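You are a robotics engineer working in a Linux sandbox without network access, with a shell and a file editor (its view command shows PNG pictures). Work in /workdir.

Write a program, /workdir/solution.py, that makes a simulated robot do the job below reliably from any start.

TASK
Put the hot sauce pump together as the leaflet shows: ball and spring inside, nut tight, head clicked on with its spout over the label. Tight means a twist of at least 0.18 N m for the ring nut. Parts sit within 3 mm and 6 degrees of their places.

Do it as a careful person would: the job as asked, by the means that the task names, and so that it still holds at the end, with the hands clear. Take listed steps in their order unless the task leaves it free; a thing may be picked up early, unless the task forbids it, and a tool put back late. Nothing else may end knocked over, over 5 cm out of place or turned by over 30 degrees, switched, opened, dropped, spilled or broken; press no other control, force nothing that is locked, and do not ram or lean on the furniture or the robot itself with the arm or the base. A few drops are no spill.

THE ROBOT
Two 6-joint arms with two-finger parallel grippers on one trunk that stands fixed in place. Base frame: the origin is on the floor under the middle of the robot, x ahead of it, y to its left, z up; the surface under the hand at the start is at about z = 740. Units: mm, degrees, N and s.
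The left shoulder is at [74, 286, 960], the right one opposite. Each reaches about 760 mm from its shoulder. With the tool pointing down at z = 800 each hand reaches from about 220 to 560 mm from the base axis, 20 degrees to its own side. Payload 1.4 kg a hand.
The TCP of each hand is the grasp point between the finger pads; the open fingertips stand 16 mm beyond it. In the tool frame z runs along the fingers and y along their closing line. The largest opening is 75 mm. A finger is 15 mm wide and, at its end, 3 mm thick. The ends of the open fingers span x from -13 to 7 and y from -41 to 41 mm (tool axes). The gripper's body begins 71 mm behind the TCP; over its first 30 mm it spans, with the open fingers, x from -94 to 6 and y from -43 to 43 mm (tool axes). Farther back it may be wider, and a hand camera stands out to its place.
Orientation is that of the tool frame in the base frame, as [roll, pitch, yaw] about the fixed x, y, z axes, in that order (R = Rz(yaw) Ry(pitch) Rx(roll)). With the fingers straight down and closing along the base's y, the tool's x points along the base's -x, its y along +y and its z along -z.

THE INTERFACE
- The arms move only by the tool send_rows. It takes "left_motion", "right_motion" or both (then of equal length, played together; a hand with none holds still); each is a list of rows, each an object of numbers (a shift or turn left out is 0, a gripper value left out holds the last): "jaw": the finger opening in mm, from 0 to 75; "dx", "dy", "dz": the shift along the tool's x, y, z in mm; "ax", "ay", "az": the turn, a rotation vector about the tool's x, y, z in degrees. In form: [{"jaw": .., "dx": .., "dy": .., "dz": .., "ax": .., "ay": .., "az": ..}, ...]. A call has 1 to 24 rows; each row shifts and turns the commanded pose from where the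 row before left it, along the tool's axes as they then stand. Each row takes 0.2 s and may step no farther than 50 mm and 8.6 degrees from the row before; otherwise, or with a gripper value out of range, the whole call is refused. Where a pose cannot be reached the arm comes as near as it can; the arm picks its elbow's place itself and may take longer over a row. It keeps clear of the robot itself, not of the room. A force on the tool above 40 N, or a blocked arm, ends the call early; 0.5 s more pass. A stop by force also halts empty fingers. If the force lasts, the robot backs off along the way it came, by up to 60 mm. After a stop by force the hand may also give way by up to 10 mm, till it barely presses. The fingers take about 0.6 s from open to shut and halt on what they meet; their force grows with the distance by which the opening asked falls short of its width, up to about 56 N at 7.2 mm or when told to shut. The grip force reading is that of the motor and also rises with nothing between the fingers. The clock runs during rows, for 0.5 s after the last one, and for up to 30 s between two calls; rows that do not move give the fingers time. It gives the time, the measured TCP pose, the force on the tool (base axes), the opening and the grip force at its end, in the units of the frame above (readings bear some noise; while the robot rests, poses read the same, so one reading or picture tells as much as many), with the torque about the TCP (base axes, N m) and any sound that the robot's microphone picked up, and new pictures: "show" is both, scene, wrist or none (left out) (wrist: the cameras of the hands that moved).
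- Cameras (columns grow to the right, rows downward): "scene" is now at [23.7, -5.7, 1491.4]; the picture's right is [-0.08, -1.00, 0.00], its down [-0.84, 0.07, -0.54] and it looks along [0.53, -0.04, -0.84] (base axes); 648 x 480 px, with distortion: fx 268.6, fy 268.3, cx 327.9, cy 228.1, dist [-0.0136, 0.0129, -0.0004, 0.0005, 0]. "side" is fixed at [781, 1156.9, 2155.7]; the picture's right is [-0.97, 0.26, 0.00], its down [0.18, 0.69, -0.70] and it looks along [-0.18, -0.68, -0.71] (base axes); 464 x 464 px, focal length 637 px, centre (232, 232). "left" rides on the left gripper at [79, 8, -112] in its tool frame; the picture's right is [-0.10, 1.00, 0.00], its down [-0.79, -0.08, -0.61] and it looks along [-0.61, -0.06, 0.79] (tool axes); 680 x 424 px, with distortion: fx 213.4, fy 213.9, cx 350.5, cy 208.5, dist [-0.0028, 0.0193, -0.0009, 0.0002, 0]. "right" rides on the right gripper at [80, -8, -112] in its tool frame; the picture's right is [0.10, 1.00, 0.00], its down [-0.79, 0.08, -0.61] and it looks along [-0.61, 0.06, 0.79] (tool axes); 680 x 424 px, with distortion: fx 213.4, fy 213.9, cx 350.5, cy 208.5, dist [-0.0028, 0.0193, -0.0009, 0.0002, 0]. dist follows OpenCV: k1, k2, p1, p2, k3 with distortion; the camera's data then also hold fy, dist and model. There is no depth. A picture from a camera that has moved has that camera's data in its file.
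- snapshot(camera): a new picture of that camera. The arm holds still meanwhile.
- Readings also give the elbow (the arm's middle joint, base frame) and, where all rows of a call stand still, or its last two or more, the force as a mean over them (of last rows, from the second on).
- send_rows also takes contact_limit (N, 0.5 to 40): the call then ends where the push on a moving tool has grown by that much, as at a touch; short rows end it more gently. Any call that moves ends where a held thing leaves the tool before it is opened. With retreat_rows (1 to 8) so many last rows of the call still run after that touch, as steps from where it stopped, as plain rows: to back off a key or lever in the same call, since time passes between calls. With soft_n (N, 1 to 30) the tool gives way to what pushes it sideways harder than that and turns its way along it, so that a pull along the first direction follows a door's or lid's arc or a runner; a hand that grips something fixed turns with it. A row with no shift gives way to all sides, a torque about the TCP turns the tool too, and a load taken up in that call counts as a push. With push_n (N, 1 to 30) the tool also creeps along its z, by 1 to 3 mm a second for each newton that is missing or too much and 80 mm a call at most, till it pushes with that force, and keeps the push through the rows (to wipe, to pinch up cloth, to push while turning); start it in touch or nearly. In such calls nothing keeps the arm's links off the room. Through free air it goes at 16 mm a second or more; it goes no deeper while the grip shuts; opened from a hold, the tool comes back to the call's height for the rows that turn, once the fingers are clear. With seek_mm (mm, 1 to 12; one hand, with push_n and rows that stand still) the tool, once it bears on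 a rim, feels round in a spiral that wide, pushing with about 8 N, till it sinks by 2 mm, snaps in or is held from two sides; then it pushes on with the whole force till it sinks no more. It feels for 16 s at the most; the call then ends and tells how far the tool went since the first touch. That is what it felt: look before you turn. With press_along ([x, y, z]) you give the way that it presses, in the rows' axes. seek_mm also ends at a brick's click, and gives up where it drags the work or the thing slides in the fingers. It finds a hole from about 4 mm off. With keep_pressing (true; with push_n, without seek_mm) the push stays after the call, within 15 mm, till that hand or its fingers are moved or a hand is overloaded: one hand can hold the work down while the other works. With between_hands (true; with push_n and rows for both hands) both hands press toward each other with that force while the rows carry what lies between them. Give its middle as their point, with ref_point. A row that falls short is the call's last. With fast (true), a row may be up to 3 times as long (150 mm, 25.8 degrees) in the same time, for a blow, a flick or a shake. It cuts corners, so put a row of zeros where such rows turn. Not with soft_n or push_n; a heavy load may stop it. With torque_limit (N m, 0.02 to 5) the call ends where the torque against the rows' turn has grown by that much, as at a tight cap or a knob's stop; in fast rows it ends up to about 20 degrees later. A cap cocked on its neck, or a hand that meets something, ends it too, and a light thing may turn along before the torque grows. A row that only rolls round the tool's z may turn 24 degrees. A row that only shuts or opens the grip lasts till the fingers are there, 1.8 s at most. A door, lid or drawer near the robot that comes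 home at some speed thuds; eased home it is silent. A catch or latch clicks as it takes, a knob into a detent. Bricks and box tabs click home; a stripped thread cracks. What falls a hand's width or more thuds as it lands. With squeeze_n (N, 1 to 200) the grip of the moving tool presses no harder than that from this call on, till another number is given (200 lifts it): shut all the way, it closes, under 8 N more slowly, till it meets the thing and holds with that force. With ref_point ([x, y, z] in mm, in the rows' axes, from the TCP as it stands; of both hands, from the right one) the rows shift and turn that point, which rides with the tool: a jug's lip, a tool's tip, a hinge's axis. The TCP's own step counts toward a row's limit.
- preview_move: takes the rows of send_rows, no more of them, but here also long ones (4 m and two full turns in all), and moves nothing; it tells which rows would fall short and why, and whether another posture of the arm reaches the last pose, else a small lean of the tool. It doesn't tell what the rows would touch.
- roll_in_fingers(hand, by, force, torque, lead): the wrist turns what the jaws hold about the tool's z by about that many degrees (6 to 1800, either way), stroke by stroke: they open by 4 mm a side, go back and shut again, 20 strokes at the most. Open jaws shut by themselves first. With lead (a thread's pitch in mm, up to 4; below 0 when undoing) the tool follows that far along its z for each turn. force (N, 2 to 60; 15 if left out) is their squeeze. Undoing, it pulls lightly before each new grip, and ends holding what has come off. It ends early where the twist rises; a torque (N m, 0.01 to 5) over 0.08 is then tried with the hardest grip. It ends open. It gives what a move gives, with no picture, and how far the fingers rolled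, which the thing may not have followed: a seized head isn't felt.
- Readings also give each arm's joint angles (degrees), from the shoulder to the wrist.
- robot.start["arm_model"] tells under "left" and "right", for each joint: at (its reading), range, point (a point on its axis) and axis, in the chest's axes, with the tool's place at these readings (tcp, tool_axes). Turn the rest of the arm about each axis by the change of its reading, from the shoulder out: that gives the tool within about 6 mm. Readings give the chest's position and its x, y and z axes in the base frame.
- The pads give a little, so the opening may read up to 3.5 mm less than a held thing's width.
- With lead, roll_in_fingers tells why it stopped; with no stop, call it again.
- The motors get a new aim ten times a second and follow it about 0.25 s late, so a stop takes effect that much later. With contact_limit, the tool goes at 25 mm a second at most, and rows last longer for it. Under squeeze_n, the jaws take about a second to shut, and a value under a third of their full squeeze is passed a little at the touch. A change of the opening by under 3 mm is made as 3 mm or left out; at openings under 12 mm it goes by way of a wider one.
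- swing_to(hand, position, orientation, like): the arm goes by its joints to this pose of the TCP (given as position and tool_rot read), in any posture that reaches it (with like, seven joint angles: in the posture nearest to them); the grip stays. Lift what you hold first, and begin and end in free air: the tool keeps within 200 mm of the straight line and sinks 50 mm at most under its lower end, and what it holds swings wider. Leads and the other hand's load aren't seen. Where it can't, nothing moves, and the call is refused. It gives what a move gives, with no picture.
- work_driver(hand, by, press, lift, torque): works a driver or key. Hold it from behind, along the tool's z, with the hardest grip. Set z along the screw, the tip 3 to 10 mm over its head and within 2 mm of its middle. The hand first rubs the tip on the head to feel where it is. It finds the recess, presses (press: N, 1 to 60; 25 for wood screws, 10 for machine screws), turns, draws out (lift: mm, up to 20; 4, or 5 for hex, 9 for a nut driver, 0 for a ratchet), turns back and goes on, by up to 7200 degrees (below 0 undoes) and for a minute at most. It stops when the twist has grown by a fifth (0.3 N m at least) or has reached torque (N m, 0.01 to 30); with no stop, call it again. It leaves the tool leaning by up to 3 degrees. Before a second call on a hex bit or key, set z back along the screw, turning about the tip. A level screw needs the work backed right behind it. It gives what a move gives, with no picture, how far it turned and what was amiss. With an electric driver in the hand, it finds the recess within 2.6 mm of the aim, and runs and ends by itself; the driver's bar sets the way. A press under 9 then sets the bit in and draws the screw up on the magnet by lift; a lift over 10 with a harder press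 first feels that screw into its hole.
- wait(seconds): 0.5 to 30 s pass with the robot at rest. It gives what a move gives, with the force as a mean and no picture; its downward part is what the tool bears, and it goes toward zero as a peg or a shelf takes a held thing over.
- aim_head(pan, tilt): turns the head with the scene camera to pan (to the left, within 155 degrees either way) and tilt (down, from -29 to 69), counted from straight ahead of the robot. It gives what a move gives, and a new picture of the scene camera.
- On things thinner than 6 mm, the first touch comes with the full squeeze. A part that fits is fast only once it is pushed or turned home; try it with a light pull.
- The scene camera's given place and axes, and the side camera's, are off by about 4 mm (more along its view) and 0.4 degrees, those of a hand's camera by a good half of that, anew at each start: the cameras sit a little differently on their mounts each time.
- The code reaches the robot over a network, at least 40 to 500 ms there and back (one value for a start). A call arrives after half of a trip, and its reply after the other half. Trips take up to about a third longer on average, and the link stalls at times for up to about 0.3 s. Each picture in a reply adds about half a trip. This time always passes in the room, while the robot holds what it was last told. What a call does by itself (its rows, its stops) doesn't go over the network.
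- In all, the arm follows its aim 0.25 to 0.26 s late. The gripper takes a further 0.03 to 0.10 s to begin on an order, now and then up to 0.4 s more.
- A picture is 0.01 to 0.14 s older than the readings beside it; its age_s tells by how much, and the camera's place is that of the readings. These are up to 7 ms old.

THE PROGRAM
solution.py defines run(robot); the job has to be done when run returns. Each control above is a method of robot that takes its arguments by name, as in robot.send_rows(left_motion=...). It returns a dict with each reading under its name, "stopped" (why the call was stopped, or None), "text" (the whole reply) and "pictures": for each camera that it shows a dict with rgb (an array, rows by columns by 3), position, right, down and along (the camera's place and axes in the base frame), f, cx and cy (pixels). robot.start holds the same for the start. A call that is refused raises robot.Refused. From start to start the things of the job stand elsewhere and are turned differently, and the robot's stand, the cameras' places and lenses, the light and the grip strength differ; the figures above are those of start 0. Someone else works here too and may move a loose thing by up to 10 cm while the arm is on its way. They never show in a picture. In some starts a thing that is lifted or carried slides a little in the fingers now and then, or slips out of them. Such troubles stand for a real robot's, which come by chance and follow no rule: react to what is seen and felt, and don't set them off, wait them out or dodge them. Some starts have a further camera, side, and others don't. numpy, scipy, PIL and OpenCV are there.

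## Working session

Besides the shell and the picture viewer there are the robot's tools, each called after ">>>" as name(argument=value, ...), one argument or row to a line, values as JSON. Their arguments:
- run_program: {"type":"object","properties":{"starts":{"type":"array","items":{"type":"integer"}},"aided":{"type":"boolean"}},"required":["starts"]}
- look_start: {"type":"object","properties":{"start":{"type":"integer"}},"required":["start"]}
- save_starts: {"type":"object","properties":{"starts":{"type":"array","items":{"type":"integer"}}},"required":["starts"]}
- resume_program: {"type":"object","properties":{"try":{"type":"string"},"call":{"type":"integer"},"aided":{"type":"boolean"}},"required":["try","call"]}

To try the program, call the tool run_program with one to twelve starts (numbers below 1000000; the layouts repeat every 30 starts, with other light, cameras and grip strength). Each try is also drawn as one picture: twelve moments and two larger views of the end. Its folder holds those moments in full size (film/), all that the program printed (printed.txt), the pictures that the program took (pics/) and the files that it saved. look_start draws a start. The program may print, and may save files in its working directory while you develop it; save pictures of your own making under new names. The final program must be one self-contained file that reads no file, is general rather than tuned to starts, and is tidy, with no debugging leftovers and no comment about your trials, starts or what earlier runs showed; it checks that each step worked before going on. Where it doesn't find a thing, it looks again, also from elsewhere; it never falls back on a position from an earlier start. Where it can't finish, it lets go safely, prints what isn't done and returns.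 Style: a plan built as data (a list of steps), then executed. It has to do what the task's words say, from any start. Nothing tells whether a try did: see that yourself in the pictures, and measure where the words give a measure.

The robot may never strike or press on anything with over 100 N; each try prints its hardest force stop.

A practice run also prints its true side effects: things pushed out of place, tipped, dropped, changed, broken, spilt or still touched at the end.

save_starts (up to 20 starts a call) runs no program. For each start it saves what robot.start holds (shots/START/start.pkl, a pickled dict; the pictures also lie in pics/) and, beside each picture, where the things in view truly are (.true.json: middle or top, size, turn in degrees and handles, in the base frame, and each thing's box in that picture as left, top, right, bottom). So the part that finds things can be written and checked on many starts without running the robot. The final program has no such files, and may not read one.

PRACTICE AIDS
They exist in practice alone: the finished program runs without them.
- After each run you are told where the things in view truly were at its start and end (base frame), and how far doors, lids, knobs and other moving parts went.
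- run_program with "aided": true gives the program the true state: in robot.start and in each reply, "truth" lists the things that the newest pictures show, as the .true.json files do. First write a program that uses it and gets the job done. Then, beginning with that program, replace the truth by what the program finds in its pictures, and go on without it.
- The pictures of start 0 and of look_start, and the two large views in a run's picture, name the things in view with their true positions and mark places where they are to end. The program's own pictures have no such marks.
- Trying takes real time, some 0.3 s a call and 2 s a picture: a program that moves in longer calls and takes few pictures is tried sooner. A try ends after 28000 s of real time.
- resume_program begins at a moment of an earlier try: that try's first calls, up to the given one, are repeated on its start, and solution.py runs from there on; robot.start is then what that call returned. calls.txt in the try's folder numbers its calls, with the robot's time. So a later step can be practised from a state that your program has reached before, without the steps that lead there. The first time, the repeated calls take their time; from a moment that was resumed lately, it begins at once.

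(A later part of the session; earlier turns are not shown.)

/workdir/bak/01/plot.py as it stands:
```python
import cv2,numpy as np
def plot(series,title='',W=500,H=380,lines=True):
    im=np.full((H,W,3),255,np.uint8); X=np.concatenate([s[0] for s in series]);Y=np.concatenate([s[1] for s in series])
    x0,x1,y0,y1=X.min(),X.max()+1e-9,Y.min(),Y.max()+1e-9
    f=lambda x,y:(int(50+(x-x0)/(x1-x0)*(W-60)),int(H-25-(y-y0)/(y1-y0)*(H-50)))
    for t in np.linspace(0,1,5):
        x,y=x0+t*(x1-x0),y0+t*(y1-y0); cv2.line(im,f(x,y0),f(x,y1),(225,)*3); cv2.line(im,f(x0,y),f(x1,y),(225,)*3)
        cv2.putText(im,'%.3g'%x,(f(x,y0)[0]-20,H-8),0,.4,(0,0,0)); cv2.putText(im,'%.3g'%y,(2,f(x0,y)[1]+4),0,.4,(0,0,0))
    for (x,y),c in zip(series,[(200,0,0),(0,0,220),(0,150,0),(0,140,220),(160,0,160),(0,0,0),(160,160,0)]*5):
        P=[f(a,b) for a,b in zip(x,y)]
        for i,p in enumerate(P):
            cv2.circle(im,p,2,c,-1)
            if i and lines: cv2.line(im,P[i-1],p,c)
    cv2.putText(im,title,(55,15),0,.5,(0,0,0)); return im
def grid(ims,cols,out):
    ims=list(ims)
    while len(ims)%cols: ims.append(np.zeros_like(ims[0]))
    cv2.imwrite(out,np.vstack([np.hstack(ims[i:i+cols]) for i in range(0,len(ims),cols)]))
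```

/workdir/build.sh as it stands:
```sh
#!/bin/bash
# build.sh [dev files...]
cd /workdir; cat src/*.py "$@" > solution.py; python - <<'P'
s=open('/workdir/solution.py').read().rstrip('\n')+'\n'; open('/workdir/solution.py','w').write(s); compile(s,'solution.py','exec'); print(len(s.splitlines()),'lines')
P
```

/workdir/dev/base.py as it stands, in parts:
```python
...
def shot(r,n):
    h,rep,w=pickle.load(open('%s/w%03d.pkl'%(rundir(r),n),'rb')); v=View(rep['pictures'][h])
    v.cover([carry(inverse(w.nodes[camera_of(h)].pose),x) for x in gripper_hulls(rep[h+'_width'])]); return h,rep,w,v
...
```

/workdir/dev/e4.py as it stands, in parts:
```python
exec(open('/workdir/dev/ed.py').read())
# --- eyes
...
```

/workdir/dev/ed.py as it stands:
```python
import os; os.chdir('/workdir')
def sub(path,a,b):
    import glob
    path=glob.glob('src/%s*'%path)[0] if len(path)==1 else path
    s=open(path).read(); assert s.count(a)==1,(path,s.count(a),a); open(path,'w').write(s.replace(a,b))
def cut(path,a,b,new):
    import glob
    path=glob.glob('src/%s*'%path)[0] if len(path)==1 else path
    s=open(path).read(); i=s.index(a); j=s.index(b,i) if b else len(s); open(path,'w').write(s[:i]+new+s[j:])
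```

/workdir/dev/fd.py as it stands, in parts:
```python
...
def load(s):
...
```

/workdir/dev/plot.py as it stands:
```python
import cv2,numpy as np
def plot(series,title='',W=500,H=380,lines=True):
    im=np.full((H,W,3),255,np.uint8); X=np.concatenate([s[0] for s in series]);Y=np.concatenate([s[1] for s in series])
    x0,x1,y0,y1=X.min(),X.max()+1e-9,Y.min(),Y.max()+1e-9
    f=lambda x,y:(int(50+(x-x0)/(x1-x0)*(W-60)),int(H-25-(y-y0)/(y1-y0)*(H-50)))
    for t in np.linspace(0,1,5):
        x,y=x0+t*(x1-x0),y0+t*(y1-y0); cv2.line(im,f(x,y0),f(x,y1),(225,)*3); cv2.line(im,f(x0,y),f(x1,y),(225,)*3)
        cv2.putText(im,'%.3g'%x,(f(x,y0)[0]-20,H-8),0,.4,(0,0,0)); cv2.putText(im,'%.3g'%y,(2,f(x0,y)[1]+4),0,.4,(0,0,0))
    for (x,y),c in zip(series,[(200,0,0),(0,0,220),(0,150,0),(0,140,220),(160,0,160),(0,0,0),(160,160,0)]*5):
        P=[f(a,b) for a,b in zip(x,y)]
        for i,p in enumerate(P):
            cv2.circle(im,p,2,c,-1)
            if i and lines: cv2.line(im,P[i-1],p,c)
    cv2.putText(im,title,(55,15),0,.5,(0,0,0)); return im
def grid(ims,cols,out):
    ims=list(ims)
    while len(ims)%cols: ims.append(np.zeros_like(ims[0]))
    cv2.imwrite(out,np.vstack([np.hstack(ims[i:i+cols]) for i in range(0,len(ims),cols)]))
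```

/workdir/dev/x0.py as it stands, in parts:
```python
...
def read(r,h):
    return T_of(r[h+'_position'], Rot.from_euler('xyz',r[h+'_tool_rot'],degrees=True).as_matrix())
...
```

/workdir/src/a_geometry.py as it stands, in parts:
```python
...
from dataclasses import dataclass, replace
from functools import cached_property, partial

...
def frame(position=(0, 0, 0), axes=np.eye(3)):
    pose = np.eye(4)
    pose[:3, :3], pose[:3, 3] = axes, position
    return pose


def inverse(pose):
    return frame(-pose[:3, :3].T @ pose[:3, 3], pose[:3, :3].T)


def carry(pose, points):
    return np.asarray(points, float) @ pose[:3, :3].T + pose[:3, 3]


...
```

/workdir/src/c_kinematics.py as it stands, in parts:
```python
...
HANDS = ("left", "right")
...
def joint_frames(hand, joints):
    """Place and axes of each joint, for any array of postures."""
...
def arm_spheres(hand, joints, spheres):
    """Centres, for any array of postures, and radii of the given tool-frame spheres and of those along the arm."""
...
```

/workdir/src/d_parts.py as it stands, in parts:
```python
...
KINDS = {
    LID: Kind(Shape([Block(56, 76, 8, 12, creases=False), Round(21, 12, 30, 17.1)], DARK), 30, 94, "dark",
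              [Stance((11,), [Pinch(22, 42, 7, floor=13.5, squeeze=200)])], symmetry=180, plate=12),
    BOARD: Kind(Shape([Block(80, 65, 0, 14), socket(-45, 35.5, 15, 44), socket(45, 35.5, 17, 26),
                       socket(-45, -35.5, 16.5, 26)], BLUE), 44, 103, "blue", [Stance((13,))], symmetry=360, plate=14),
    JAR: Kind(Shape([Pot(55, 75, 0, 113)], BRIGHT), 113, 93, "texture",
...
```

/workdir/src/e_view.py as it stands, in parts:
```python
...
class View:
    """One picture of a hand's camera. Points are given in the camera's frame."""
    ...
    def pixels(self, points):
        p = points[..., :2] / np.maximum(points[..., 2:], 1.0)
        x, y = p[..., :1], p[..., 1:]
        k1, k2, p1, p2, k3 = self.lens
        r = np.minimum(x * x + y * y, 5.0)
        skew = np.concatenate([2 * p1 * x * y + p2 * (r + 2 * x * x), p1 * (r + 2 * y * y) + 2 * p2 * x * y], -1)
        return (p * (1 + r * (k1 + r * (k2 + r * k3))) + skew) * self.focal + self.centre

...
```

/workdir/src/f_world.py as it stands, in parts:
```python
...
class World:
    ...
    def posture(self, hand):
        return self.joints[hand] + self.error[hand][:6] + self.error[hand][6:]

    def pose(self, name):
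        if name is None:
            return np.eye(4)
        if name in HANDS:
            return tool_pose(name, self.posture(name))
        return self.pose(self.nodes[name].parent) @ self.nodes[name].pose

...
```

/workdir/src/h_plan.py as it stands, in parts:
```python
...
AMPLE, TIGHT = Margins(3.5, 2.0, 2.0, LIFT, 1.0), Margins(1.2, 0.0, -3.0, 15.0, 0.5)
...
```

```bash
cd /workdir && sed -i 's/from functools import cached_property, partial/from functools import cached_property/' src/a_geometry.py; cat dev/res.sh dev/hook.py dev/hook2.py dev/d1.py dev/d2.py; ls runs/032_start82/*.pkl | grep ck; grep -v '^ *pic' runs/032_start82/out.txt | cut -c1-170 | tail -40
```

```text
#!/bin/bash
# res.sh run_dir k : build a resume from checkpoint k; prints the call number
cd /workdir; cat > dev/d2.py <<E
def run(robot):
    robot=begin(robot)
    try:
        w=restore(robot,'/workdir/runs/$1/ck_$2.pkl')
        for step in PLAN[$2+1:${3:-99}]:
            if not carry_out(w,step): print('Not done'); break
    except Exception: traceback.print_exc(file=sys.stdout)
E
./build.sh dev/hook.py dev/hook2.py $EXTRA dev/d2.py; grep "CKPT $2 " runs/$1/out.txt

# ======================= development hooks
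import sys, os, pickle, time, traceback
np.set_printoptions(precision=2, suppress=True, linewidth=170)
NAME={'steel sauce jar':JAR,'pump lid':LID,'pump barrel':BARREL,'valve ball':BALL,'pump spring':SPRING,'pump plunger':PLUNGER,'ring nut':NUT,'portion collar':COLLAR,'spout head':HEAD,'drying board':BOARD,'pump leaflet':LEAFLET}
def tpose(t):
    T=frame([*t['centre'][:2],t['foot_top_z'][0]],turn(Z*t['yaw']))
    if t['name']=='pump leaflet': return T@frame([0,-96.5,0])
    return T@frame([0,42.5,0]) if t['name']=='spout head' else T
import types
_m=sys.modules['sol']=types.ModuleType('sol')
for _k,_v in list(globals().items()):
    if isinstance(_v,type) and _v.__module__==__name__: _v.__module__='sol'; setattr(_m,_k,_v)
class Dev: studying=False; n=0; calls=0; truth={}; log=[]; fits={}; worker=None; keep=True
class Proxy:
    def __init__(s,r): s._r=r; s.start=r.start; s.Refused=r.Refused; s.upd(r.start)
    def upd(s,x):
        for t in x.get('truth',[]) or []: Dev.truth[NAME.get(t['name'],t['name'])]=t
    def __getattr__(s,k):
        f=getattr(s._r,k)
        def g(**a):
            Dev.calls+=1; x=f(**a); s.upd(x)
            import re
            m=re.findall(r'(?im)^.*(?:sound|heard|click|thud|crack).*$',x.get('text',''))
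            if m: print('   SOUND',m)
            if x.get('stopped'): print('   STOPPED',k,x['stopped'])
            return x
        return g
def tt(*names): return ' | '.join('%s %s z%s yaw%s tilt%s'%(n,[int(c) for c in Dev.truth[n]['centre'][:2]],[int(c) for c in Dev.truth[n]['foot_top_z']],Dev.truth[n]['yaw'],Dev.truth[n]['tilt']) for n in names if n in Dev.truth)
Candidate.__repr__=lambda c:'(%d %d %d m%.2f s%.2f%s)'%(*c.pose[:3,3],c.match,c.score,(' L',' I')[int(c.pose[2,2]<-.7)]*int(is_fallen(c.pose))+(' P%d'%angle_between(c.pose[:3,2],Z))*(c.spread is PROPPED))
def _note(self,*a): print('  [%d %.0fs]'%(Dev.calls,self.rig.reply['clock']),*a); sys.stdout.flush()
Scout.note=_note
_fit=World.fit
def _f(self,view,hand,name,shape=None):
    f=_fit(self,view,hand,name,shape)
    if name not in Dev.fits or not Dev.studying: Dev.fits[name]=f
    elif f.score>max(Dev.fits[name].score+.07,.5): print('      shifted',name,'%.2f->%.2f'%(Dev.fits[name].score,f.score),gap(f.pose,Dev.fits[name].pose)); Dev.fits[name]=f
    return f
World.fit=_f
_study=Eyes.study
def _s(self,hand,*a,**k):
    Dev.fits={}; Dev.n+=1
    if Dev.keep: pickle.dump((hand,{k:v for k,v in self.rig.reply.items() if k!='pictures'}|{'pictures':{hand:self.rig.reply['pictures'][hand]}},self.world),open('w%03d.pkl'%Dev.n,'wb'))
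    Dev.studying=True; r=_study(self,hand,*a,**k); v=self.view; Dev.studying=False
    im=cv2.resize((255*(v.colour[:,:,::-1]/255.)**.75).astype(np.uint8),None,fx=2,fy=2,interpolation=cv2.INTER_CUBIC)
    for n,f in Dev.fits.items():
        if f.edges is None: continue
        for p in f.edges.pixels*2+.5: cv2.circle(im,tuple((p*8).astype(int)),7,(0,255,0) if f.score>GOOD_FIT else (255,0,255),-1,cv2.LINE_AA,3)
    cv2.imwrite('o%03d.jpg'%Dev.n,im[::-1,::-1],[1,88])
    print('    pic',Dev.n,hand[0],' '.join('%s %.2f'%x for x in self.scores.items())); return r
Eyes.study=_s
def _bare(v):
    v=copy.copy(v); v.__dict__={k:x for k,x in v.__dict__.items() if k in ('focal','centre','lens','free')}; return v
def ckpt(w,tag):
    r=w.rig.robot; w.rig.robot=None; v=w.eyes.view; w.eyes.view=None; ov=w.eyes.open_view; w.eyes.open_view={h:_bare(x) for h,x in ov.items()}
    pickle.dump(w,open('ck_%s.pkl'%tag,'wb')); w.rig.robot=r; w.eyes.view=v; w.eyes.open_view=ov; print('CKPT',tag,'call',Dev.calls); sys.stdout.flush()
def restore(robot,path):
    w=pickle.load(open(path,'rb')); w.rig.robot=robot; w.planner.__dict__.setdefault('failed',[]); w.planner.margins=AMPLE; return w
def begin(robot):
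    sys.stdout=open('out.txt','w',buffering=1); return Proxy(robot)
def from_truth(w):
    for n,t in Dev.truth.items():
        if n in KINDS and n not in w.world.known(): w.world.put(n,tpose(t),ON_TABLE)
_sag=Rig.learn_sag
def _ls(self,hand):
    0 and print('      sag goal',self.goal[hand].round(0),'short',self.goal[hand]-self.world.joints[hand]-self.world.error[hand][:6],'trim',self.trim[hand]); _sag(self,hand)
Rig.learn_sag=_ls
def refresh(w):
    w.rig.hold('right',show='both')
    for n in w.world.known():
        if w.world.nodes[n].parent is None and n in Dev.truth and norm(tpose(Dev.truth[n])[:2,3]-w.world.pose(n)[:2,3])>25: print('MOVED',n); w.world.put(n,tpose(Dev.truth[n]),ON_TABLE)


_carry_out=carry_out
def carry_out(worker,step):
    print('=====',step.what); t=time.process_time(); r=_carry_out(worker,step)
    n=step.fitting.part if step.fitting else HEAD if 'spout' in step.what else JAR
    print('  TRUTH',tt(*(KINDS if step in (PLAN[0],PLAN[-1]) else dict.fromkeys([n,JAR,PLUNGER if n in (NUT,COLLAR,HEAD) else n,NUT if 'nut' in step.what else n]))).replace(' | ','\n     | ' if step in (PLAN[0],PLAN[-1]) else ' | '),'cpu %.0f'%(time.process_time()-t))
    if step is PLAN[0]: print('  FOUND',' | '.join('%s %s'%(k,worker.world.pose(k)[:2,3].round()) for k in worker.world.known()))
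    if step in PLAN: ckpt(worker,str(PLAN.index(step)))
    return r
for _c,_k,_i in ((Handler,'pick',0),(Handler,'set_down',1),(Handler,'drag_jar',None)):
    def _w(f=getattr(_c,_k),k=_k,i=_i):
        def g(self,*a,**kw):
            try: return f(self,*a,**kw)
            finally: print('   after',k,tt(JAR if i is None else a[i]))
        return g
    setattr(_c,_k,_w())
_ti=Trouble.__init__
def _tinit(s,*a): _ti(s,*a); print('  !! TROUBLE',*a,'@',' < '.join(f.name for f in traceback.extract_stack()[-2:-8:-1] if f.name not in ('g','_s')))
Trouble.__init__=_tinit
_rec=Handler.recover
def _r2(self):
    e=sys.exc_info(); print('  recover; truth:',tt(*[n for n in KINDS if n not in (LEAFLET,BOARD)])); return _rec(self)
Handler.recover=_r2
_run=run
def run(robot):
    robot=begin(robot)
    try: _run(robot)
    except Exception: traceback.print_exc(file=sys.stdout)
def run(robot):
    robot=begin(robot)
    try:
        w=restore(robot,'/workdir/runs/031_start82/ck_9.pkl')
        for step in PLAN[9+1:99]:
            if not carry_out(w,step): print('Not done'); break
    except Exception: traceback.print_exc(file=sys.stdout)
click the head on: the right arm stopped: stopped in row 9 (right hand): the held thing left the tool; the commanded pose is now the measured one
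  [41 1408s] found head [(736 -353 739 m0.38 s0.46), (741 -351 740 m0.36 s0.37), (744 -351 740 m0.29 s0.31), (748 -357 740 m0.40 s0.27)]
  [45 1424s] found head [(736 -353 740 m0.45 s0.54), (730 -354 740 m0.41 s0.30), (751 -357 740 m0.39 s0.29), (745 -351 740 m0.31 s0.27)]
  [45 1424s] relay head right 52.89742526044628 [ 370. -270.] 47.0
  [53 1452s] pick miss [ 1.95 -0.31  0.11]
click the head on: the head is not where it was
  [63 1472s] found head [(734 -355 740 m0.66 s0.48), (740 -357 740 m0.44 s0.34)]
  [67 1488s] found head [(735 -356 740 m0.59 s0.49), (739 -357 739 m0.43 s0.50), (741 -356 740 m0.44 s0.31)]
  [67 1488s] relay head right 57.87708487427858 [ 370. -330.] 47.00000000000001
click the head on: the head is not where it was
  [85 1535s] found head [(736 -355 739 m0.66 s0.48), (740 -357 739 m0.48 s0.46), (738 -357 740 m0.44 s0.34)]
  [89 1552s] found head [(736 -356 739 m0.60 s0.50), (740 -358 739 m0.44 s0.49), (738 -356 740 m0.45 s0.31)]
  [89 1552s] relay head right 61.804777621125844 [ 370. -330.] 53.0
  [97 1579s] pick miss [9.08 2.31 2.76]
click the head on: the head is not where it was
  [107 1600s] found head [(735 -355 740 m0.66 s0.48), (737 -357 739 m0.48 s0.48), (737 -356 740 m0.44 s0.36)]
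  [111 1616s] found head [(735 -356 740 m0.60 s0.50), (737 -357 739 m0.44 s0.50), (738 -356 740 m0.45 s0.32)]
  [111 1616s] relay head right 78.28070651882159 [ 370. -330.] 53.0
  [119 1643s] pick miss [ 0.94  1.46 -0.14]
  [121 1645s] grip 30.4 54.4
click the head on: the fingers did not close on the head
  [126 1653s] relay head right 63.35745908880767 [ 370. -270.] 47.0
  [134 1677s] pick miss [ 2.93 -0.14  0.34]
click the head on: the head is not where it was
  [144 1697s] found head [(734 -355 740 m0.66 s0.50), (737 -357 739 m0.51 s0.48), (739 -357 740 m0.44 s0.34)]
  [148 1713s] found head [(735 -355 739 m0.61 s0.52), (739 -357 739 m0.46 s0.52), (739 -356 740 m0.46 s0.31)]
  [148 1713s] relay head right 66.79825753680817 [ 340. -450.] 47.0
  [161 1757s] pick miss [ 6.11 -0.23  2.24]
click the head on: the head is not where it was
  [171 1778s] found head [(732 -355 739 m0.66 s0.50), (737 -356 740 m0.45 s0.34), (742 -360 740 m0.43 s0.25)]
  [175 1794s] found head [(738 -357 739 m0.47 s0.52), (734 -356 739 m0.60 s0.46), (737 -356 740 m0.45 s0.30)]
  [175 1794s] relay head right 68.95327003277934 [ 370. -300.] 53.0
  [187 1837s] pick miss [6.8  1.12 2.25]
click the head on: the head is not where it was
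  [197 1858s] found head [(734 -355 740 m0.63 s0.50), (737 -356 740 m0.44 s0.34), (742 -360 740 m0.42 s0.25)]
  [201 1874s] found head [(735 -355 739 m0.60 s0.52), (738 -356 739 m0.47 s0.52), (737 -355 740 m0.45 s0.31)]
  [201 1874s] relay head right 71.45023144963001 [ 340. -450.] 47.0
  [214 1920s] pick miss [ 7.46 -1.97  3.05]
click the head on: the head is not where it was
Not done
```

```bash
cd /workdir && python - <<'E'
exec(open('/workdir/dev/ed.py').read())
sub('dev/hook.py',"w.planner.margins=AMPLE; return w","w.planner.margins=AMPLE; w.finder.__dict__.setdefault('misses',{n:[] for n in KINDS}); return w")
E
dev/res.sh 031_start82 9; cat runs/032_start82/calls.txt | head -3; ls runs/032_start82 | grep -v '^[ow][0-9]'
```

```text
2687 lines
CKPT 9 call 405
1 0.8 s swing_to
2 6.2 s send_rows
3 7.7 s send_rows
calls.txt
film
film.png
out.txt
pics
printed.txt
solution.py
```

>>> resume_program(
  try="031_start82",
  call=405,
  aided=true,
)

```text
start 82: the program ran to its end; ended at 1900 s after 214 calls; force stops 0; side effects: none; picture: runs/034_start82/film.png
truly, at the start (base frame, mm): steel sauce jar middle [513.0, -154.0, 796.0], turned 8.0 degrees; pump lid middle [532.0, 60.0, 755.0], turned -73.0 degrees; pump barrel middle [383.0, -117.0, 792.0], turned 71.0 degrees; valve ball middle [440.0, -432.0, 747.0], turned -120.0 degrees; pump spring middle [553.0, -316.0, 774.0], turned 35.0 degrees; pump plunger middle [490.0, -525.0, 780.0], turned -130.0 degrees; portion collar middle [649.0, -97.0, 747.0], turned 148.0 degrees; ring nut middle [537.0, -455.0, 750.0], turned -89.0 degrees; spout head middle [659.0, -251.0, 754.0], turned -33.0 degrees; drying board middle [520.0, -330.0, 762.0], turned -90.0 degrees
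truly, at the end (base frame, mm): steel sauce jar middle [300.0, -69.0, 796.0], turned 8.0 degrees; pump lid middle [300.0, -68.0, 860.0], turned -172.0 degrees; pump barrel middle [299.0, -68.0, 826.0], turned 109.0 degrees; valve ball middle [299.0, -70.0, 793.0], turned 121.0 degrees; pump spring middle [301.0, -68.0, 825.0], turned -29.0 degrees; pump plunger middle [299.0, -69.0, 886.0], turned -24.0 degrees; portion collar middle [300.0, -68.0, 889.0], turned -175.0 degrees; ring nut middle [300.0, -68.0, 872.0], turned 29.0 degrees; spout head middle [305.0, -111.0, 926.0], turned 8.0 degrees; drying board middle [522.0, -330.0, 762.0], turned -91.0 degrees; red tape gun middle [379.0, 759.0, 769.0], turned 10.0 degrees
```

```bash
cd /workdir; grep -v '^ *pic' runs/034_start82/out.txt | cut -c1-200 | head -90
```

```text
===== click the head on
  [0 1302s] relay head right 44.95698369525209 [ 370. -420.] 40.99999999999999
  !! TROUBLE the head is not where it was @ give_lost < expect < close_on < pick < relay
   after pick head [703, -338] z[740, 769] yaw-35.0 tilt0
click the head on: the head is not where it was
  recover; truth: lid [300, -68] z[845, 875] yaw-172.0 tilt0 | jar [300, -69] z[740, 853] yaw8.0 tilt0 | nut [300, -68] z[861, 882] yaw29.0 tilt0 | head [703, -338] z[740, 769] yaw-35.0 tilt0 | collar
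  [18 1346s] found head [(740 -276 739 m0.63 s0.80), (742 -277 739 m0.47 s0.44), (761 -277 768 m0.62 s0.38 I), (756 -278 769 m0.48 s0.23 I)]
  [18 1346s] best head (740 -276 739 m0.63 s0.80)
  [18 1346s] relay head right 64.69860623588227 [ 370. -330.] 50.0
  [26 1372s] pick miss [-1.01 -0.38 -0.22]
  [28 1375s] grip 36.7 54.7
   after pick head [699, -337] z[763, 795] yaw-35.0 tilt1
   STOPPED send_rows stopped in row 9 (right hand): the held thing left the tool; the commanded pose is now the measured one
  !! TROUBLE the right arm stopped: stopped in row 9 (right hand): the held thing left the tool; the commanded pose is now the measured one @ play < travel < go_to < set_down < relay
   after set_down head [642, -349] z[740, 769] yaw-22.0 tilt0
click the head on: the right arm stopped: stopped in row 9 (right hand): the held thing left the tool; the commanded pose is now the measured one
  recover; truth: lid [300, -68] z[845, 875] yaw-172.0 tilt0 | jar [300, -69] z[740, 853] yaw8.0 tilt0 | nut [300, -68] z[861, 882] yaw29.0 tilt0 | head [642, -349] z[740, 769] yaw-22.0 tilt0 | collar
  [41 1407s] found head [(672 -287 740 m0.68 s0.84), (674 -286 739 m0.45 s0.48), (684 -288 769 m0.59 s0.32 I), (687 -285 769 m0.43 s0.21 I)]
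  [41 1407s] best head (672 -287 740 m0.68 s0.84)
  [41 1407s] relay head right 43.14060047222442 [ 370. -390.] 38.0
      shifted board 0.00->0.54 [-2.63  1.85 -1.34 -0.59  2.23  1.31]
      shifted board 0.00->0.53 [ 3.29  0.99  1.22  1.37 -0.4   1.16]
  [49 1433s] pick miss [ 2.    1.23 -0.97]
  [50 1437s] pick miss [0.47 0.57 0.01]
  [52 1440s] grip 37.1 55.2
      shifted board 0.00->0.52 [ 2.34 -1.49 -2.36  0.76  0.4   1.56]
   after pick head [639, -348] z[767, 798] yaw-24.0 tilt1
   STOPPED send_rows stopped in row 10 (right hand): the held thing left the tool; the commanded pose is now the measured one
  !! TROUBLE the right arm stopped: stopped in row 10 (right hand): the held thing left the tool; the commanded pose is now the measured one @ play < travel < go_to < set_down < relay
   after set_down head [639, -415] z[735, 771] yaw136.0 tilt177
click the head on: the right arm stopped: stopped in row 10 (right hand): the held thing left the tool; the commanded pose is now the measured one
  recover; truth: lid [300, -68] z[845, 875] yaw-172.0 tilt0 | jar [300, -69] z[740, 853] yaw8.0 tilt0 | nut [300, -68] z[861, 882] yaw29.0 tilt0 | head [639, -415] z[735, 771] yaw136.0 tilt177 | coll
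      shifted board 0.00->0.64 [-0.03 -1.64 -5.84 -0.34 -1.86 -0.18]
  [65 1472s] found head [(686 -362 768 m0.54 s0.81 I), (685 -359 739 m0.38 s0.41), (685 -359 740 m0.30 s0.32), (688 -362 739 m0.32 s0.31), (694 -363 740 m0.30 s0.29)]
  [65 1472s] best head (686 -362 768 m0.54 s0.81 I)
  [65 1472s] relay head right 67.56564361738043 [ 364.45 -279.62] 135.0
  [73 1500s] pick miss [ 0.81 -0.54 -0.12]
  [75 1503s] grip 10.9 37.3
   after pick head [636, -416] z[759, 794] yaw135.0 tilt177
      shifted lid 0.63->0.75 [ 0.84  0.67 -0.98 -0.14  0.84  0.45]
  [82 1526s] set down [ 4.11 -0.09 34.94  3.33  3.41  0.77]
   STOPPED send_rows stopped in row 20 (right hand): the arm was blocked (forearm on something outside); the commanded pose is now the measured one
  !! TROUBLE the right arm stopped: stopped in row 20 (right hand): the arm was blocked (forearm on something outside); the commanded pose is now the measured one @ play < ease < set_down < relay < fe
   after set_down head [358, -318] z[780, 893] yaw-31.0 tilt47
click the head on: the right arm stopped: stopped in row 20 (right hand): the arm was blocked (forearm on something outside); the commanded pose is now the measured one
  recover; truth: lid [300, -68] z[845, 875] yaw-172.0 tilt0 | jar [300, -69] z[740, 853] yaw8.0 tilt0 | nut [300, -68] z[861, 882] yaw29.0 tilt0 | head [358, -318] z[780, 893] yaw-31.0 tilt47 | colla
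   STOPPED send_rows stopped in row 4 (right hand): the arm was blocked; the commanded pose is now the measured one
  !! TROUBLE the right arm stopped: stopped in row 4 (right hand): the arm was blocked; the commanded pose is now the measured one @ play < travel < go_to < set_down < put_back
   after set_down head [350, -303] z[775, 889] yaw-32.0 tilt48
putting the head back: the right arm stopped: stopped in row 4 (right hand): the arm was blocked; the commanded pose is now the measured one
  [95 1553s] set down [ 2.91 -2.39 34.69  3.75  3.98 -0.05]
   STOPPED send_rows stopped in row 20 (right hand): the arm was blocked (forearm on something outside); the commanded pose is now the measured one
  !! TROUBLE the right arm stopped: stopped in row 20 (right hand): the arm was blocked (forearm on something outside); the commanded pose is now the measured one @ play < ease < set_down < put_back <
   after set_down head [357, -321] z[780, 893] yaw-32.0 tilt47
putting the head back: the right arm stopped: stopped in row 20 (right hand): the arm was blocked (forearm on something outside); the commanded pose is now the measured one
  [105 1583s] found head [(300 -313 768 m0.82 s0.83 I), (299 -313 739 m0.70 s0.68)]
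  [105 1583s] best head (300 -313 768 m0.82 s0.83 I)
  [105 1583s] relay head right 78.19006202420708 [ 369.62 -270.66] 180.0
  [111 1617s] pick miss [-0.1   1.04  0.35]
  [113 1620s] grip 30.8 26.7
   after pick head [302, -364] z[768, 805] yaw-163.0 tilt177
  [119 1637s] set down [-0.65  0.62  0.44  0.03  0.14 -0.19]
   after set_down head [333, -316] z[735, 771] yaw141.0 tilt177
  [122 1644s] relay head right 68.59031779442982 [ 369.62 -270.66] 180.0
  [128 1674s] pick miss [-2.56  0.01 -1.95]
  [129 1678s] pick miss [ 0.58  0.23 -0.02]
  [131 1682s] grip 30.4 26.9
   after pick head [331, -317] z[769, 805] yaw141.0 tilt177
  [137 1698s] set down [-0.05  0.16  0.05  0.06  0.04  0.01]
   after set_down head [338, -320] z[735, 771] yaw147.0 tilt177
  [140 1704s] relay head right 68.54450499593898 [ 364.45 -279.62] 135.0
  [148 1729s] pick miss [-0.09  0.12  1.24]
  [150 1732s] grip 10.9 36.0
   after pick head [338, -320] z[769, 805] yaw148.0 tilt177
      shifted lid 0.60->0.67 [ 1.25  1.34 -1.95 -0.21  1.73  0.85]
      shifted lid 0.64->0.73 [ 0.88  0.69 -1.23 -0.09  0.91  0.57]
  [157 1755s] set down [ 4.64 -3.2  33.6   3.04  3.3   0.17]
   STOPPED send_rows stopped in row 19 (right hand): the arm was blocked (forearm on something outside); the commanded pose is now the measured one
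  !! TROUBLE the right arm stopped: stopped in row 19 (right hand): the arm was blocked (forearm on something outside); the commanded pose is now the measured one @ play < ease < set_down < relay < fe
   after set_down head [357, -321] z[772, 890] yaw-32.0 tilt51
click the head on: the right arm stopped: stopped in row 19 (right hand): the arm was blocked (forearm on something outside); the commanded pose is now the measured one
  recover; truth: lid [300, -68] z[845, 875] yaw-172.0 tilt0 | jar [300, -69] z[740, 853] yaw8.0 tilt0 | nut [300, -68] z[861, 882] yaw29.0 tilt0 | head [357, -321] z[772, 890] yaw-32.0 tilt51 | colla
   STOPPED send_rows stopped in row 5 (right hand): the arm was blocked; the commanded pose is now the measured one
  !! TROUBLE the right arm stopped: stopped in row 5 (right hand): the arm was blocked; the commanded pose is now the measured one @ play < travel < go_to < set_down < put_back
   after set_down head [348, -302] z[767, 885] yaw-32.0 tilt52
putting the head back: the right arm stopped: stopped in row 5 (right hand): the arm was blocked; the commanded pose is now the measured one
  [170 1783s] set down [ 3.81 -3.57 33.76  3.32  3.49  0.05]
   STOPPED send_rows stopped in row 19 (right hand): the arm was blocked (forearm on something outside); the commanded pose is now the measured one
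  !! TROUBLE the right arm stopped: stopped in row 19 (right hand): the arm was blocked (forearm on something outside); the commanded pose is now the measured one @ play < ease < set_down < put_back <
   after set_down head [357, -322] z[773, 891] yaw-32.0 tilt51
```

View /workdir/runs/034_start82/film.png

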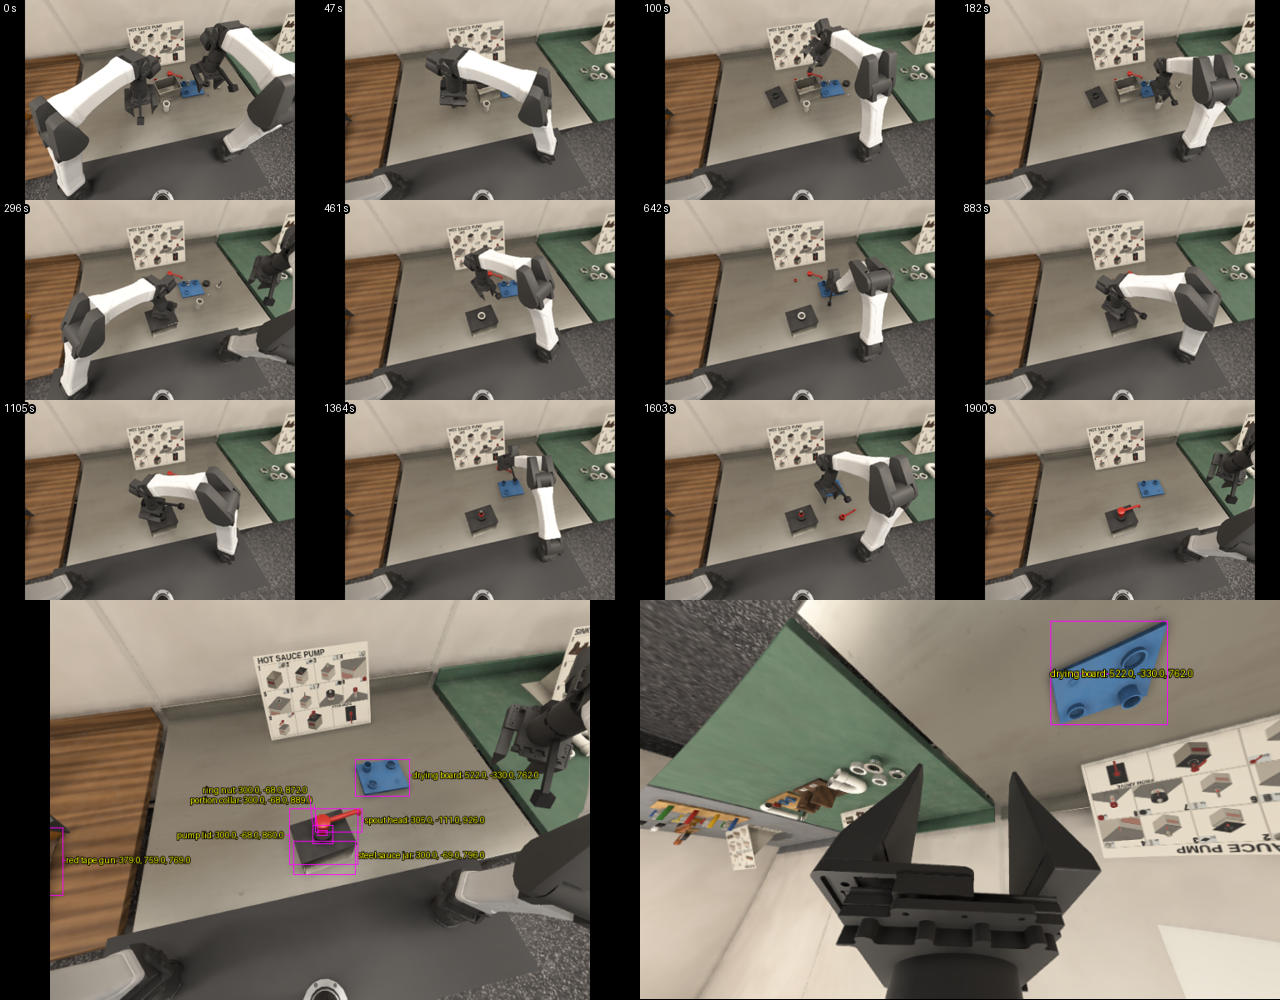

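```bash
cd /workdir && grep -v '^ *pic' runs/034_start82/out.txt | cut -c1-200 | tail -n +91; cat src/c_kinematics.py; grep -n -B2 'set down \[ 4.11' runs/034_start82/out.txt; cat runs/034_start82/printed.txt | tail
```

```text
putting the head back: the right arm stopped: stopped in row 19 (right hand): the arm was blocked (forearm on something outside); the commanded pose is now the measured one
   STOPPED send_rows stopped in row 10 (right hand): the arm was blocked (forearm on something outside); the commanded pose is now the measured one
  !! TROUBLE the right arm stopped: stopped in row 10 (right hand): the arm was blocked (forearm on something outside); the commanded pose is now the measured one @ play < travel < tour < search < loc
click the head on: the right arm stopped: stopped in row 10 (right hand): the arm was blocked (forearm on something outside); the commanded pose is now the measured one
  recover; truth: lid [300, -68] z[845, 875] yaw-172.0 tilt0 | jar [300, -69] z[740, 853] yaw8.0 tilt0 | nut [300, -68] z[861, 882] yaw29.0 tilt0 | head [336, -364] z[740, 769] yaw-16.0 tilt0 | collar
  [186 1822s] found head [(357 -310 739 m0.84 s0.83), (360 -310 768 m0.90 s0.54 I)]
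  [186 1822s] best head (357 -310 739 m0.84 s0.83)
  [186 1822s] fit head right 17.24381587221151 10.0
  [192 1841s] pick miss [-1.09 -0.01 -0.61]
  [194 1844s] grip 37.1 55.0
   after pick head [337, -363] z[775, 804] yaw-16.0 tilt0
  [199 1861s] brought 106 [ 0.26 -1.   -1.52 -0.31  0.11 -0.35]
  [200 1866s] brought 86 [ 0.59  0.27 -1.77 -0.1   0.12 -0.35]
  [201 1870s] brought 86 [-0.55 -0.92 -1.05 -0.2   0.13 -0.13]
  [202 1874s] brought 86 [ 0.33  0.07  0.14 -0.03 -0.05 -0.13]
  [203 1878s] brought 73 [ 1.43  0.73  3.48  0.33 -0.59  0.06]
  [204 1880s] pressed 10 [-0.3, 0.1, 11.1] 
   SOUND ['heard: snap']
  [205 1882s] pressed 16 [-1.3, -0.7, 14.0]  snap
  TRUTH head [305, -111] z[910, 942] yaw8.0 tilt1 | jar [300, -69] z[740, 853] yaw8.0 tilt0 | plunger [299, -69] z[845, 926] yaw-24.0 tilt0 cpu 75
CKPT 10 call 209
===== turn the spout over the label
  [212 1895s] spout [ 0.11  0.08 -0.   -1.91  0.57 -0.92] 65.33059568269982
  TRUTH head [305, -111] z[910, 942] yaw8.0 tilt1 | jar [300, -69] z[740, 853] yaw8.0 tilt0 | plunger [299, -69] z[845, 926] yaw-24.0 tilt0 cpu 0
CKPT 11 call 212
===== take the hands away
  TRUTH lid [300, -68] z[845, 875] yaw-172.0 tilt0
     | board [522, -330] z[740, 784] yaw-91.0 tilt0
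     | jar [300, -69] z[740, 853] yaw8.0 tilt0
     | leaflet [891, -170] z[740, 1005] yaw-88.0 tilt0
     | nut [300, -68] z[861, 882] yaw29.0 tilt0
     | head [305, -111] z[910, 942] yaw8.0 tilt1
     | collar [300, -68] z[882, 896] yaw-175.0 tilt0
     | barrel [299, -68] z[774, 878] yaw109.0 tilt0
     | plunger [299, -69] z[845, 926] yaw-24.0 tilt0
     | spring [301, -68] z[805, 845] yaw-29.0 tilt0
     | ball [299, -70] z[782, 804] yaw121.0 tilt43 cpu 0
CKPT 12 call 214
# --------------------------------------------------------------------------- the arms' build

HANDS = ("left", "right")
MIRROR = {"left": -1, "right": 1}
SHOULDER = {"left": np.array([60.0, 300.0, 959.6]), "right": np.array([60.0, -300.0, 959.6])}
JOINT_LOW = np.array([-148.0, -88.0, 2.0, -88.0, 2.0, -118.0])
JOINT_HIGH = np.array([173.0, 118.0, 175.0, 88.0, 178.0, 118.0])
JOINT_ZERO = np.array([0.0, 0.0, 0.0, 0.0, 90.0, 0.0])
JOINT_AXIS = (2, 1, 1, 1, 0, 2)
LINK = np.array([(0, 0, 0), (20.5, 0, 0), (0, 0, 264), (-60, 0, 244.9), (0, 0, 74), (0, 0, 166)], float)
TCP_OFFSET = np.array([44.0, 0.0, 0.0])
FINGER_TIP = 16.0
FINGER_BACK = 6.0
# A finger's sections in the tool frame: z, its thickness, and x of its slanted edge.
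FINGER = np.array([(16, 3.0, -2.0), (13, 3.6, -5.2), (6, 4.9, -11.9), (-4, 6.5, -19.6), (-15, 9.2, -26.4),
                   (-30, 15.8, -36.4), (-45, 22.0, -47.5), (-71, 32.0, -94.0)])
FINGER_CORNERS = np.array([(FINGER_BACK, 0, FINGER_TIP), (FINGER[0, 2], 0, FINGER_TIP)])


def about(axis, degrees):
    """Rotation matrices about x, y or z (0, 1, 2), for any array of angles."""
    a = np.radians(degrees)
    i, j = (axis + 1) % 3, (axis + 2) % 3
    m = np.zeros(np.shape(a) + (3, 3))
    m[..., axis, axis] = 1
    m[..., i, i] = m[..., j, j] = np.cos(a)
    m[..., j, i], m[..., i, j] = np.sin(a), -np.sin(a)
    return m


def frames(positions, axes):
    poses = np.zeros(np.broadcast_shapes(np.shape(positions)[:-1], np.shape(axes)[:-2]) + (4, 4))
    poses[..., :3, :3], poses[..., :3, 3], poses[..., 3, 3] = axes, positions, 1
    return poses


def joint_sign(hand, index):
    return 1 if JOINT_AXIS[index] == 1 else MIRROR[hand]


def joint_frames(hand, joints):
    """Place and axes of each joint, for any array of postures."""
    joints = np.asarray(joints, float)
    place, axes, found = SHOULDER[hand], np.eye(3), []
    for i, axis in enumerate(JOINT_AXIS):
        place = place + axes @ LINK[i]
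        axes = axes @ about(axis, joint_sign(hand, i) * (joints[..., i] - JOINT_ZERO[i]))
        found.append((place, axes))
    return found


def tool_pose(hand, joints):
    place, axes = joint_frames(hand, joints)[-1]
    return frames(place + axes @ TCP_OFFSET, axes)


def posture_for(hand, poses):
    """Joint angles for any array of tool poses; not-a-number where a pose is out of reach."""
    axes = poses[..., :3, :3]
    wrist = poses[..., :3, 3] - axes @ (TCP_OFFSET + LINK[5]) - SHOULDER[hand]
    heading = np.degrees(np.arctan2(wrist[..., 1], wrist[..., 0]))
    axes = about(2, -heading) @ axes
    side = -np.degrees(np.arcsin(np.clip(axes[..., 1, 2], -1, 1)))
    pitch = np.arctan2(axes[..., 0, 2], axes[..., 2, 2]) % (2 * math.pi)
    rest = about(0, -side) @ about(1, -np.degrees(pitch)) @ axes
    roll = np.degrees(np.arctan2(rest[..., 1, 0], rest[..., 0, 0]))
    out = np.hypot(wrist[..., 0], wrist[..., 1]) - LINK[1, 0] - LINK[4, 2] * np.sin(pitch)
    up = wrist[..., 2] - LINK[4, 2] * np.cos(pitch)
    upper, fore = norm(LINK[2]), norm(LINK[3])
    cosine = (out ** 2 + up ** 2 - upper ** 2 - fore ** 2) / (2 * upper * fore)
    bend = np.arccos(np.where(np.abs(cosine) <= 1, cosine, np.nan))
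    shoulder = np.degrees(np.arctan2(out, up) - np.arctan2(fore * np.sin(bend), upper + fore * np.cos(bend)))
    elbow = np.degrees(bend + math.atan2(-LINK[3, 0], LINK[3, 2]))
    m = MIRROR[hand]
    return np.stack([m * heading, shoulder, elbow, np.degrees(pitch) - shoulder - elbow, 90 + m * side, m * roll], -1)


def room_in_joints(joints):
    """Degrees to the nearest joint stop or to a straight elbow; far below zero when out of reach."""
    room = np.minimum(joints - JOINT_LOW, JOINT_HIGH - joints).min(-1)
    return np.nan_to_num(np.minimum(room, (joints[..., 2] - 22.0) / 2), nan=-90.0)


def pointing(heading, tilt):
    """Tool axes with the fingers down, leaning by tilt toward the heading, and the camera behind them."""
    return about(2, heading) @ about(1, -np.asarray(tilt, float)) @ np.diag([-1.0, 1.0, -1.0])


def finger_outline(opening):
    """The fingers' edges as the hand's own camera sees them."""
    lines = []
    for side in (-1, 1):
        back = [np.array([FINGER_BACK, side * (opening / 2 + thick), z]) for z, thick, _ in FINGER[1:-1]]
        slant = [np.array([x, side * opening / 2, z]) for z, _, x in FINGER[1:-1]]
        lines += [(a, b, side * Y) for a, b in zip(back, back[1:])]
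        lines += [(a, b, -side * Y) for a, b in zip(slant, slant[1:])]
    return Shape([Wires(lines)], DARK)


def gripper_hulls(opening):
    """Corner points of convex pieces that cover the gripper, in the tool frame."""
    hulls = [np.array([(x, y, z) for x in (-94, 8) for y in (-50, 50) for z in (-68, -100)], float)]
    for side in (-1, 1):
        rings = [[(FINGER_BACK, side * opening / 2, z), (FINGER_BACK, side * (opening / 2 + thick), z),
                  (x, side * opening / 2, z)] for z, thick, x in FINGER]
        hulls += [np.array(a + b) for a, b in zip(rings, rings[1:])]
    return hulls


def hand_spheres(opening):
    """Centres and radii of spheres that cover the fingers, the gripper's body and the camera, in the tool frame."""
    spheres = []
    for z in (14, 9, 3, -4, -12, -21, -31, -43, -57):
        thick, slant = (np.interp(-z, -FINGER[:, 0], FINGER[:, i]) for i in (1, 2))
        r = thick / 2
        for x in np.linspace(FINGER_BACK - r, slant + r, 2 if z > 0 else 3):
            spheres += [(x, side * (opening / 2 + r), z, r - min(z, 0) / 15) for side in (-1, 1)]
    spheres += [(x, y, -86, 22) for x in (-78, -44, -10) for y in (-40, 0, 40)]
    spheres += [(-44, 0, -120, 45), (-44, 0, -166, 48), (20, 0, -128, 22), (52, 0, -128, 20)]
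    spheres += [(87, y, -118, 20) for y in (-14, 14)]
    return np.array(spheres, float)


def arm_spheres(hand, joints, spheres):
    """Centres, for any array of postures, and radii of the given tool-frame spheres and of those along the arm."""
    chain = joint_frames(hand, joints)
    place, axes = chain[-1]
    on_tool = place[..., None, :] + (spheres[:, :3] + TCP_OFFSET) @ np.swapaxes(axes, -1, -2)
    on_links = [chain[3][0] + share * (chain[2][0] - chain[3][0]) for share in (0, 0.25, 0.5, 0.75, 1)]
    return np.concatenate([on_tool, np.stack(on_links, -2)], -2), np.r_[spheres[:, 3], np.full(len(on_links), 55.0)]


80-      shifted lid 0.63->0.75 [ 0.84  0.67 -0.98 -0.14  0.84  0.45]
81-    pic 41 r lid 0.75 board 0.55
82:  [82 1526s] set down [ 4.11 -0.09 34.94  3.33  3.41  0.77]
```

```bash
cd /workdir && grep -n -B1 'set down' runs/034_start82/out.txt | grep pic; cat > dev/x4.py <<'E'
exec(open('/workdir/dev/base.py').read())
for n in map(int,sys.argv[1:]):
    h,rep,w,v=shot('034:82',n); q=w.posture(h); print(n,q.round(),'elbow',rep[h+'_elbow'],'tcp',rep[h+'_position'],'force',rep[h+'_wrist_force'])
    for p,a in joint_frames(h,q): print('   ',p.round())
    print('  tool z',w.pose(h)[:3,2].round(2),'x',w.pose(h)[:3,0].round(2))
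E
python dev/x4.py 41; ls runs/034_start82/film
```

```text
81-    pic 41 r lid 0.75 board 0.55
96-    pic 46 r lid 0.69 board 0.54
120-    pic 59 r board 0.46 head 0.44
136-    pic 68 r board 0.55 head 0.87
153-    pic 77 r lid 0.73 board 0.54
168-    pic 82 r lid 0.66 board 0.52
41 [-43.  60. 112.  81.  14.  20.] elbow [236.1, -478.1, 1088.9] tcp [339.6, -347.7, 869.6] force [1.4, 0.2, 9.2]
    [  60. -300.  960.]
    [  75. -314.  960.]
    [ 243. -470. 1090.]
    [ 310. -532.  854.]
    [ 258. -483.  834.]
    [ 339. -339.  823.]
  tool z [ 0.49  0.87 -0.07] x [0.1  0.02 0.99]
00_0s.png
01_47s.png
02_100s.png
03_182s.png
04_296s.png
05_461s.png
06_642s.png
07_883s.png
08_1105s.png
09_1364s.png
10_1603s.png
11_1900s.png
```

View /workdir/runs/034_start82/film/11_1900s.png

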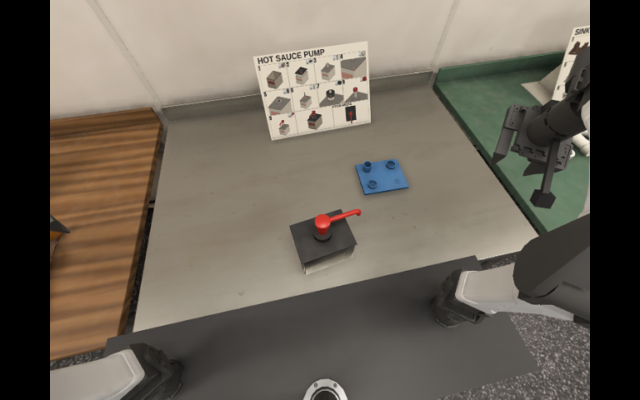

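```bash
cd /workdir && python - <<'E'
import glob,json,collections
for s in range(30):
    tr={}
    for f in glob.glob('shots/%d/pics/*.true.json'%s):
        for t in json.load(open(f))['things']: tr[t['name']]=t
    print(s,[(n[:14],[int(c) for c in t['centre'][:2]],[int(z) for z in t['foot_top_z']]) for n,t in tr.items() if not any(k in n for k in ('pump','sauce','ball','ring nut','collar','spout','drying'))][:5])
E
ls shots/22/pics
```

```text
0 []
1 []
2 []
3 []
4 []
5 []
6 []
7 []
8 []
9 []
10 []
11 []
12 []
13 []
14 []
15 []
16 []
17 []
18 []
19 []
20 []
21 []
22 []
23 []
24 []
25 []
26 []
27 []
28 []
29 []
000_left.json
000_left.png
000_left.true.json
000_right.json
000_right.png
000_right.true.json
000_scene.json
000_scene.png
000_scene.true.json
```

```bash
cd /workdir && cat > dev/x5.py <<'E'
exec(open('/workdir/dev/base.py').read())
ims=[]
for s,cam in ((0,'scene'),(0,'side'),(22,'scene')):
    st=pickle.load(open('shots/%d/start.pkl'%s,'rb')); p=st['pictures'][cam]; v=View(p); T=frame(p['position'],np.c_[p['right'],p['down'],p['along']]); K=3
    im=cv2.resize((255*(p['rgb'][:,:,::-1]/255.)**.6).astype(np.uint8),None,fx=K,fy=K,interpolation=cv2.INTER_CUBIC); pts=[]
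    for h in HANDS:
        q=np.delete(np.array(st[h+'_joint angles'],float),2); ch=joint_frames(h,q); c,r=arm_spheres(h,q,np.array([(-44,0,-120,45),(-44,0,-166,48.)]))
        a=carry(inverse(T),c); px=v.pixels(a)*K
        for x,rr,z in zip(px,r,a[:,2]): cv2.circle(im,tuple(x.astype(int)),int(rr*v.focal[0]/z*K),(0,255,0),1)
        for i in (3,4):
            for d in (0,-30,-60,-90): cv2.circle(im,tuple((v.pixels(carry(inverse(T),ch[i][0]+d*ch[3][1][:,0]))*K).astype(int)),3,(0,0,255) if i==4 else (255,0,0),-1)
        x=px[1].astype(int); H=330 if cam=='scene' else 130; pad=cv2.copyMakeBorder(im,H,H,H,H,0); ims.append(cv2.resize(pad[max(x[1],0):max(x[1],0)+2*H,max(x[0],0):max(x[0],0)+2*H],(520,520)))
cv2.imwrite('v/a.png',np.vstack([np.hstack(ims[0::2]),np.hstack(ims[1::2])]))
E
python dev/x5.py
```

```text
(no output)
```

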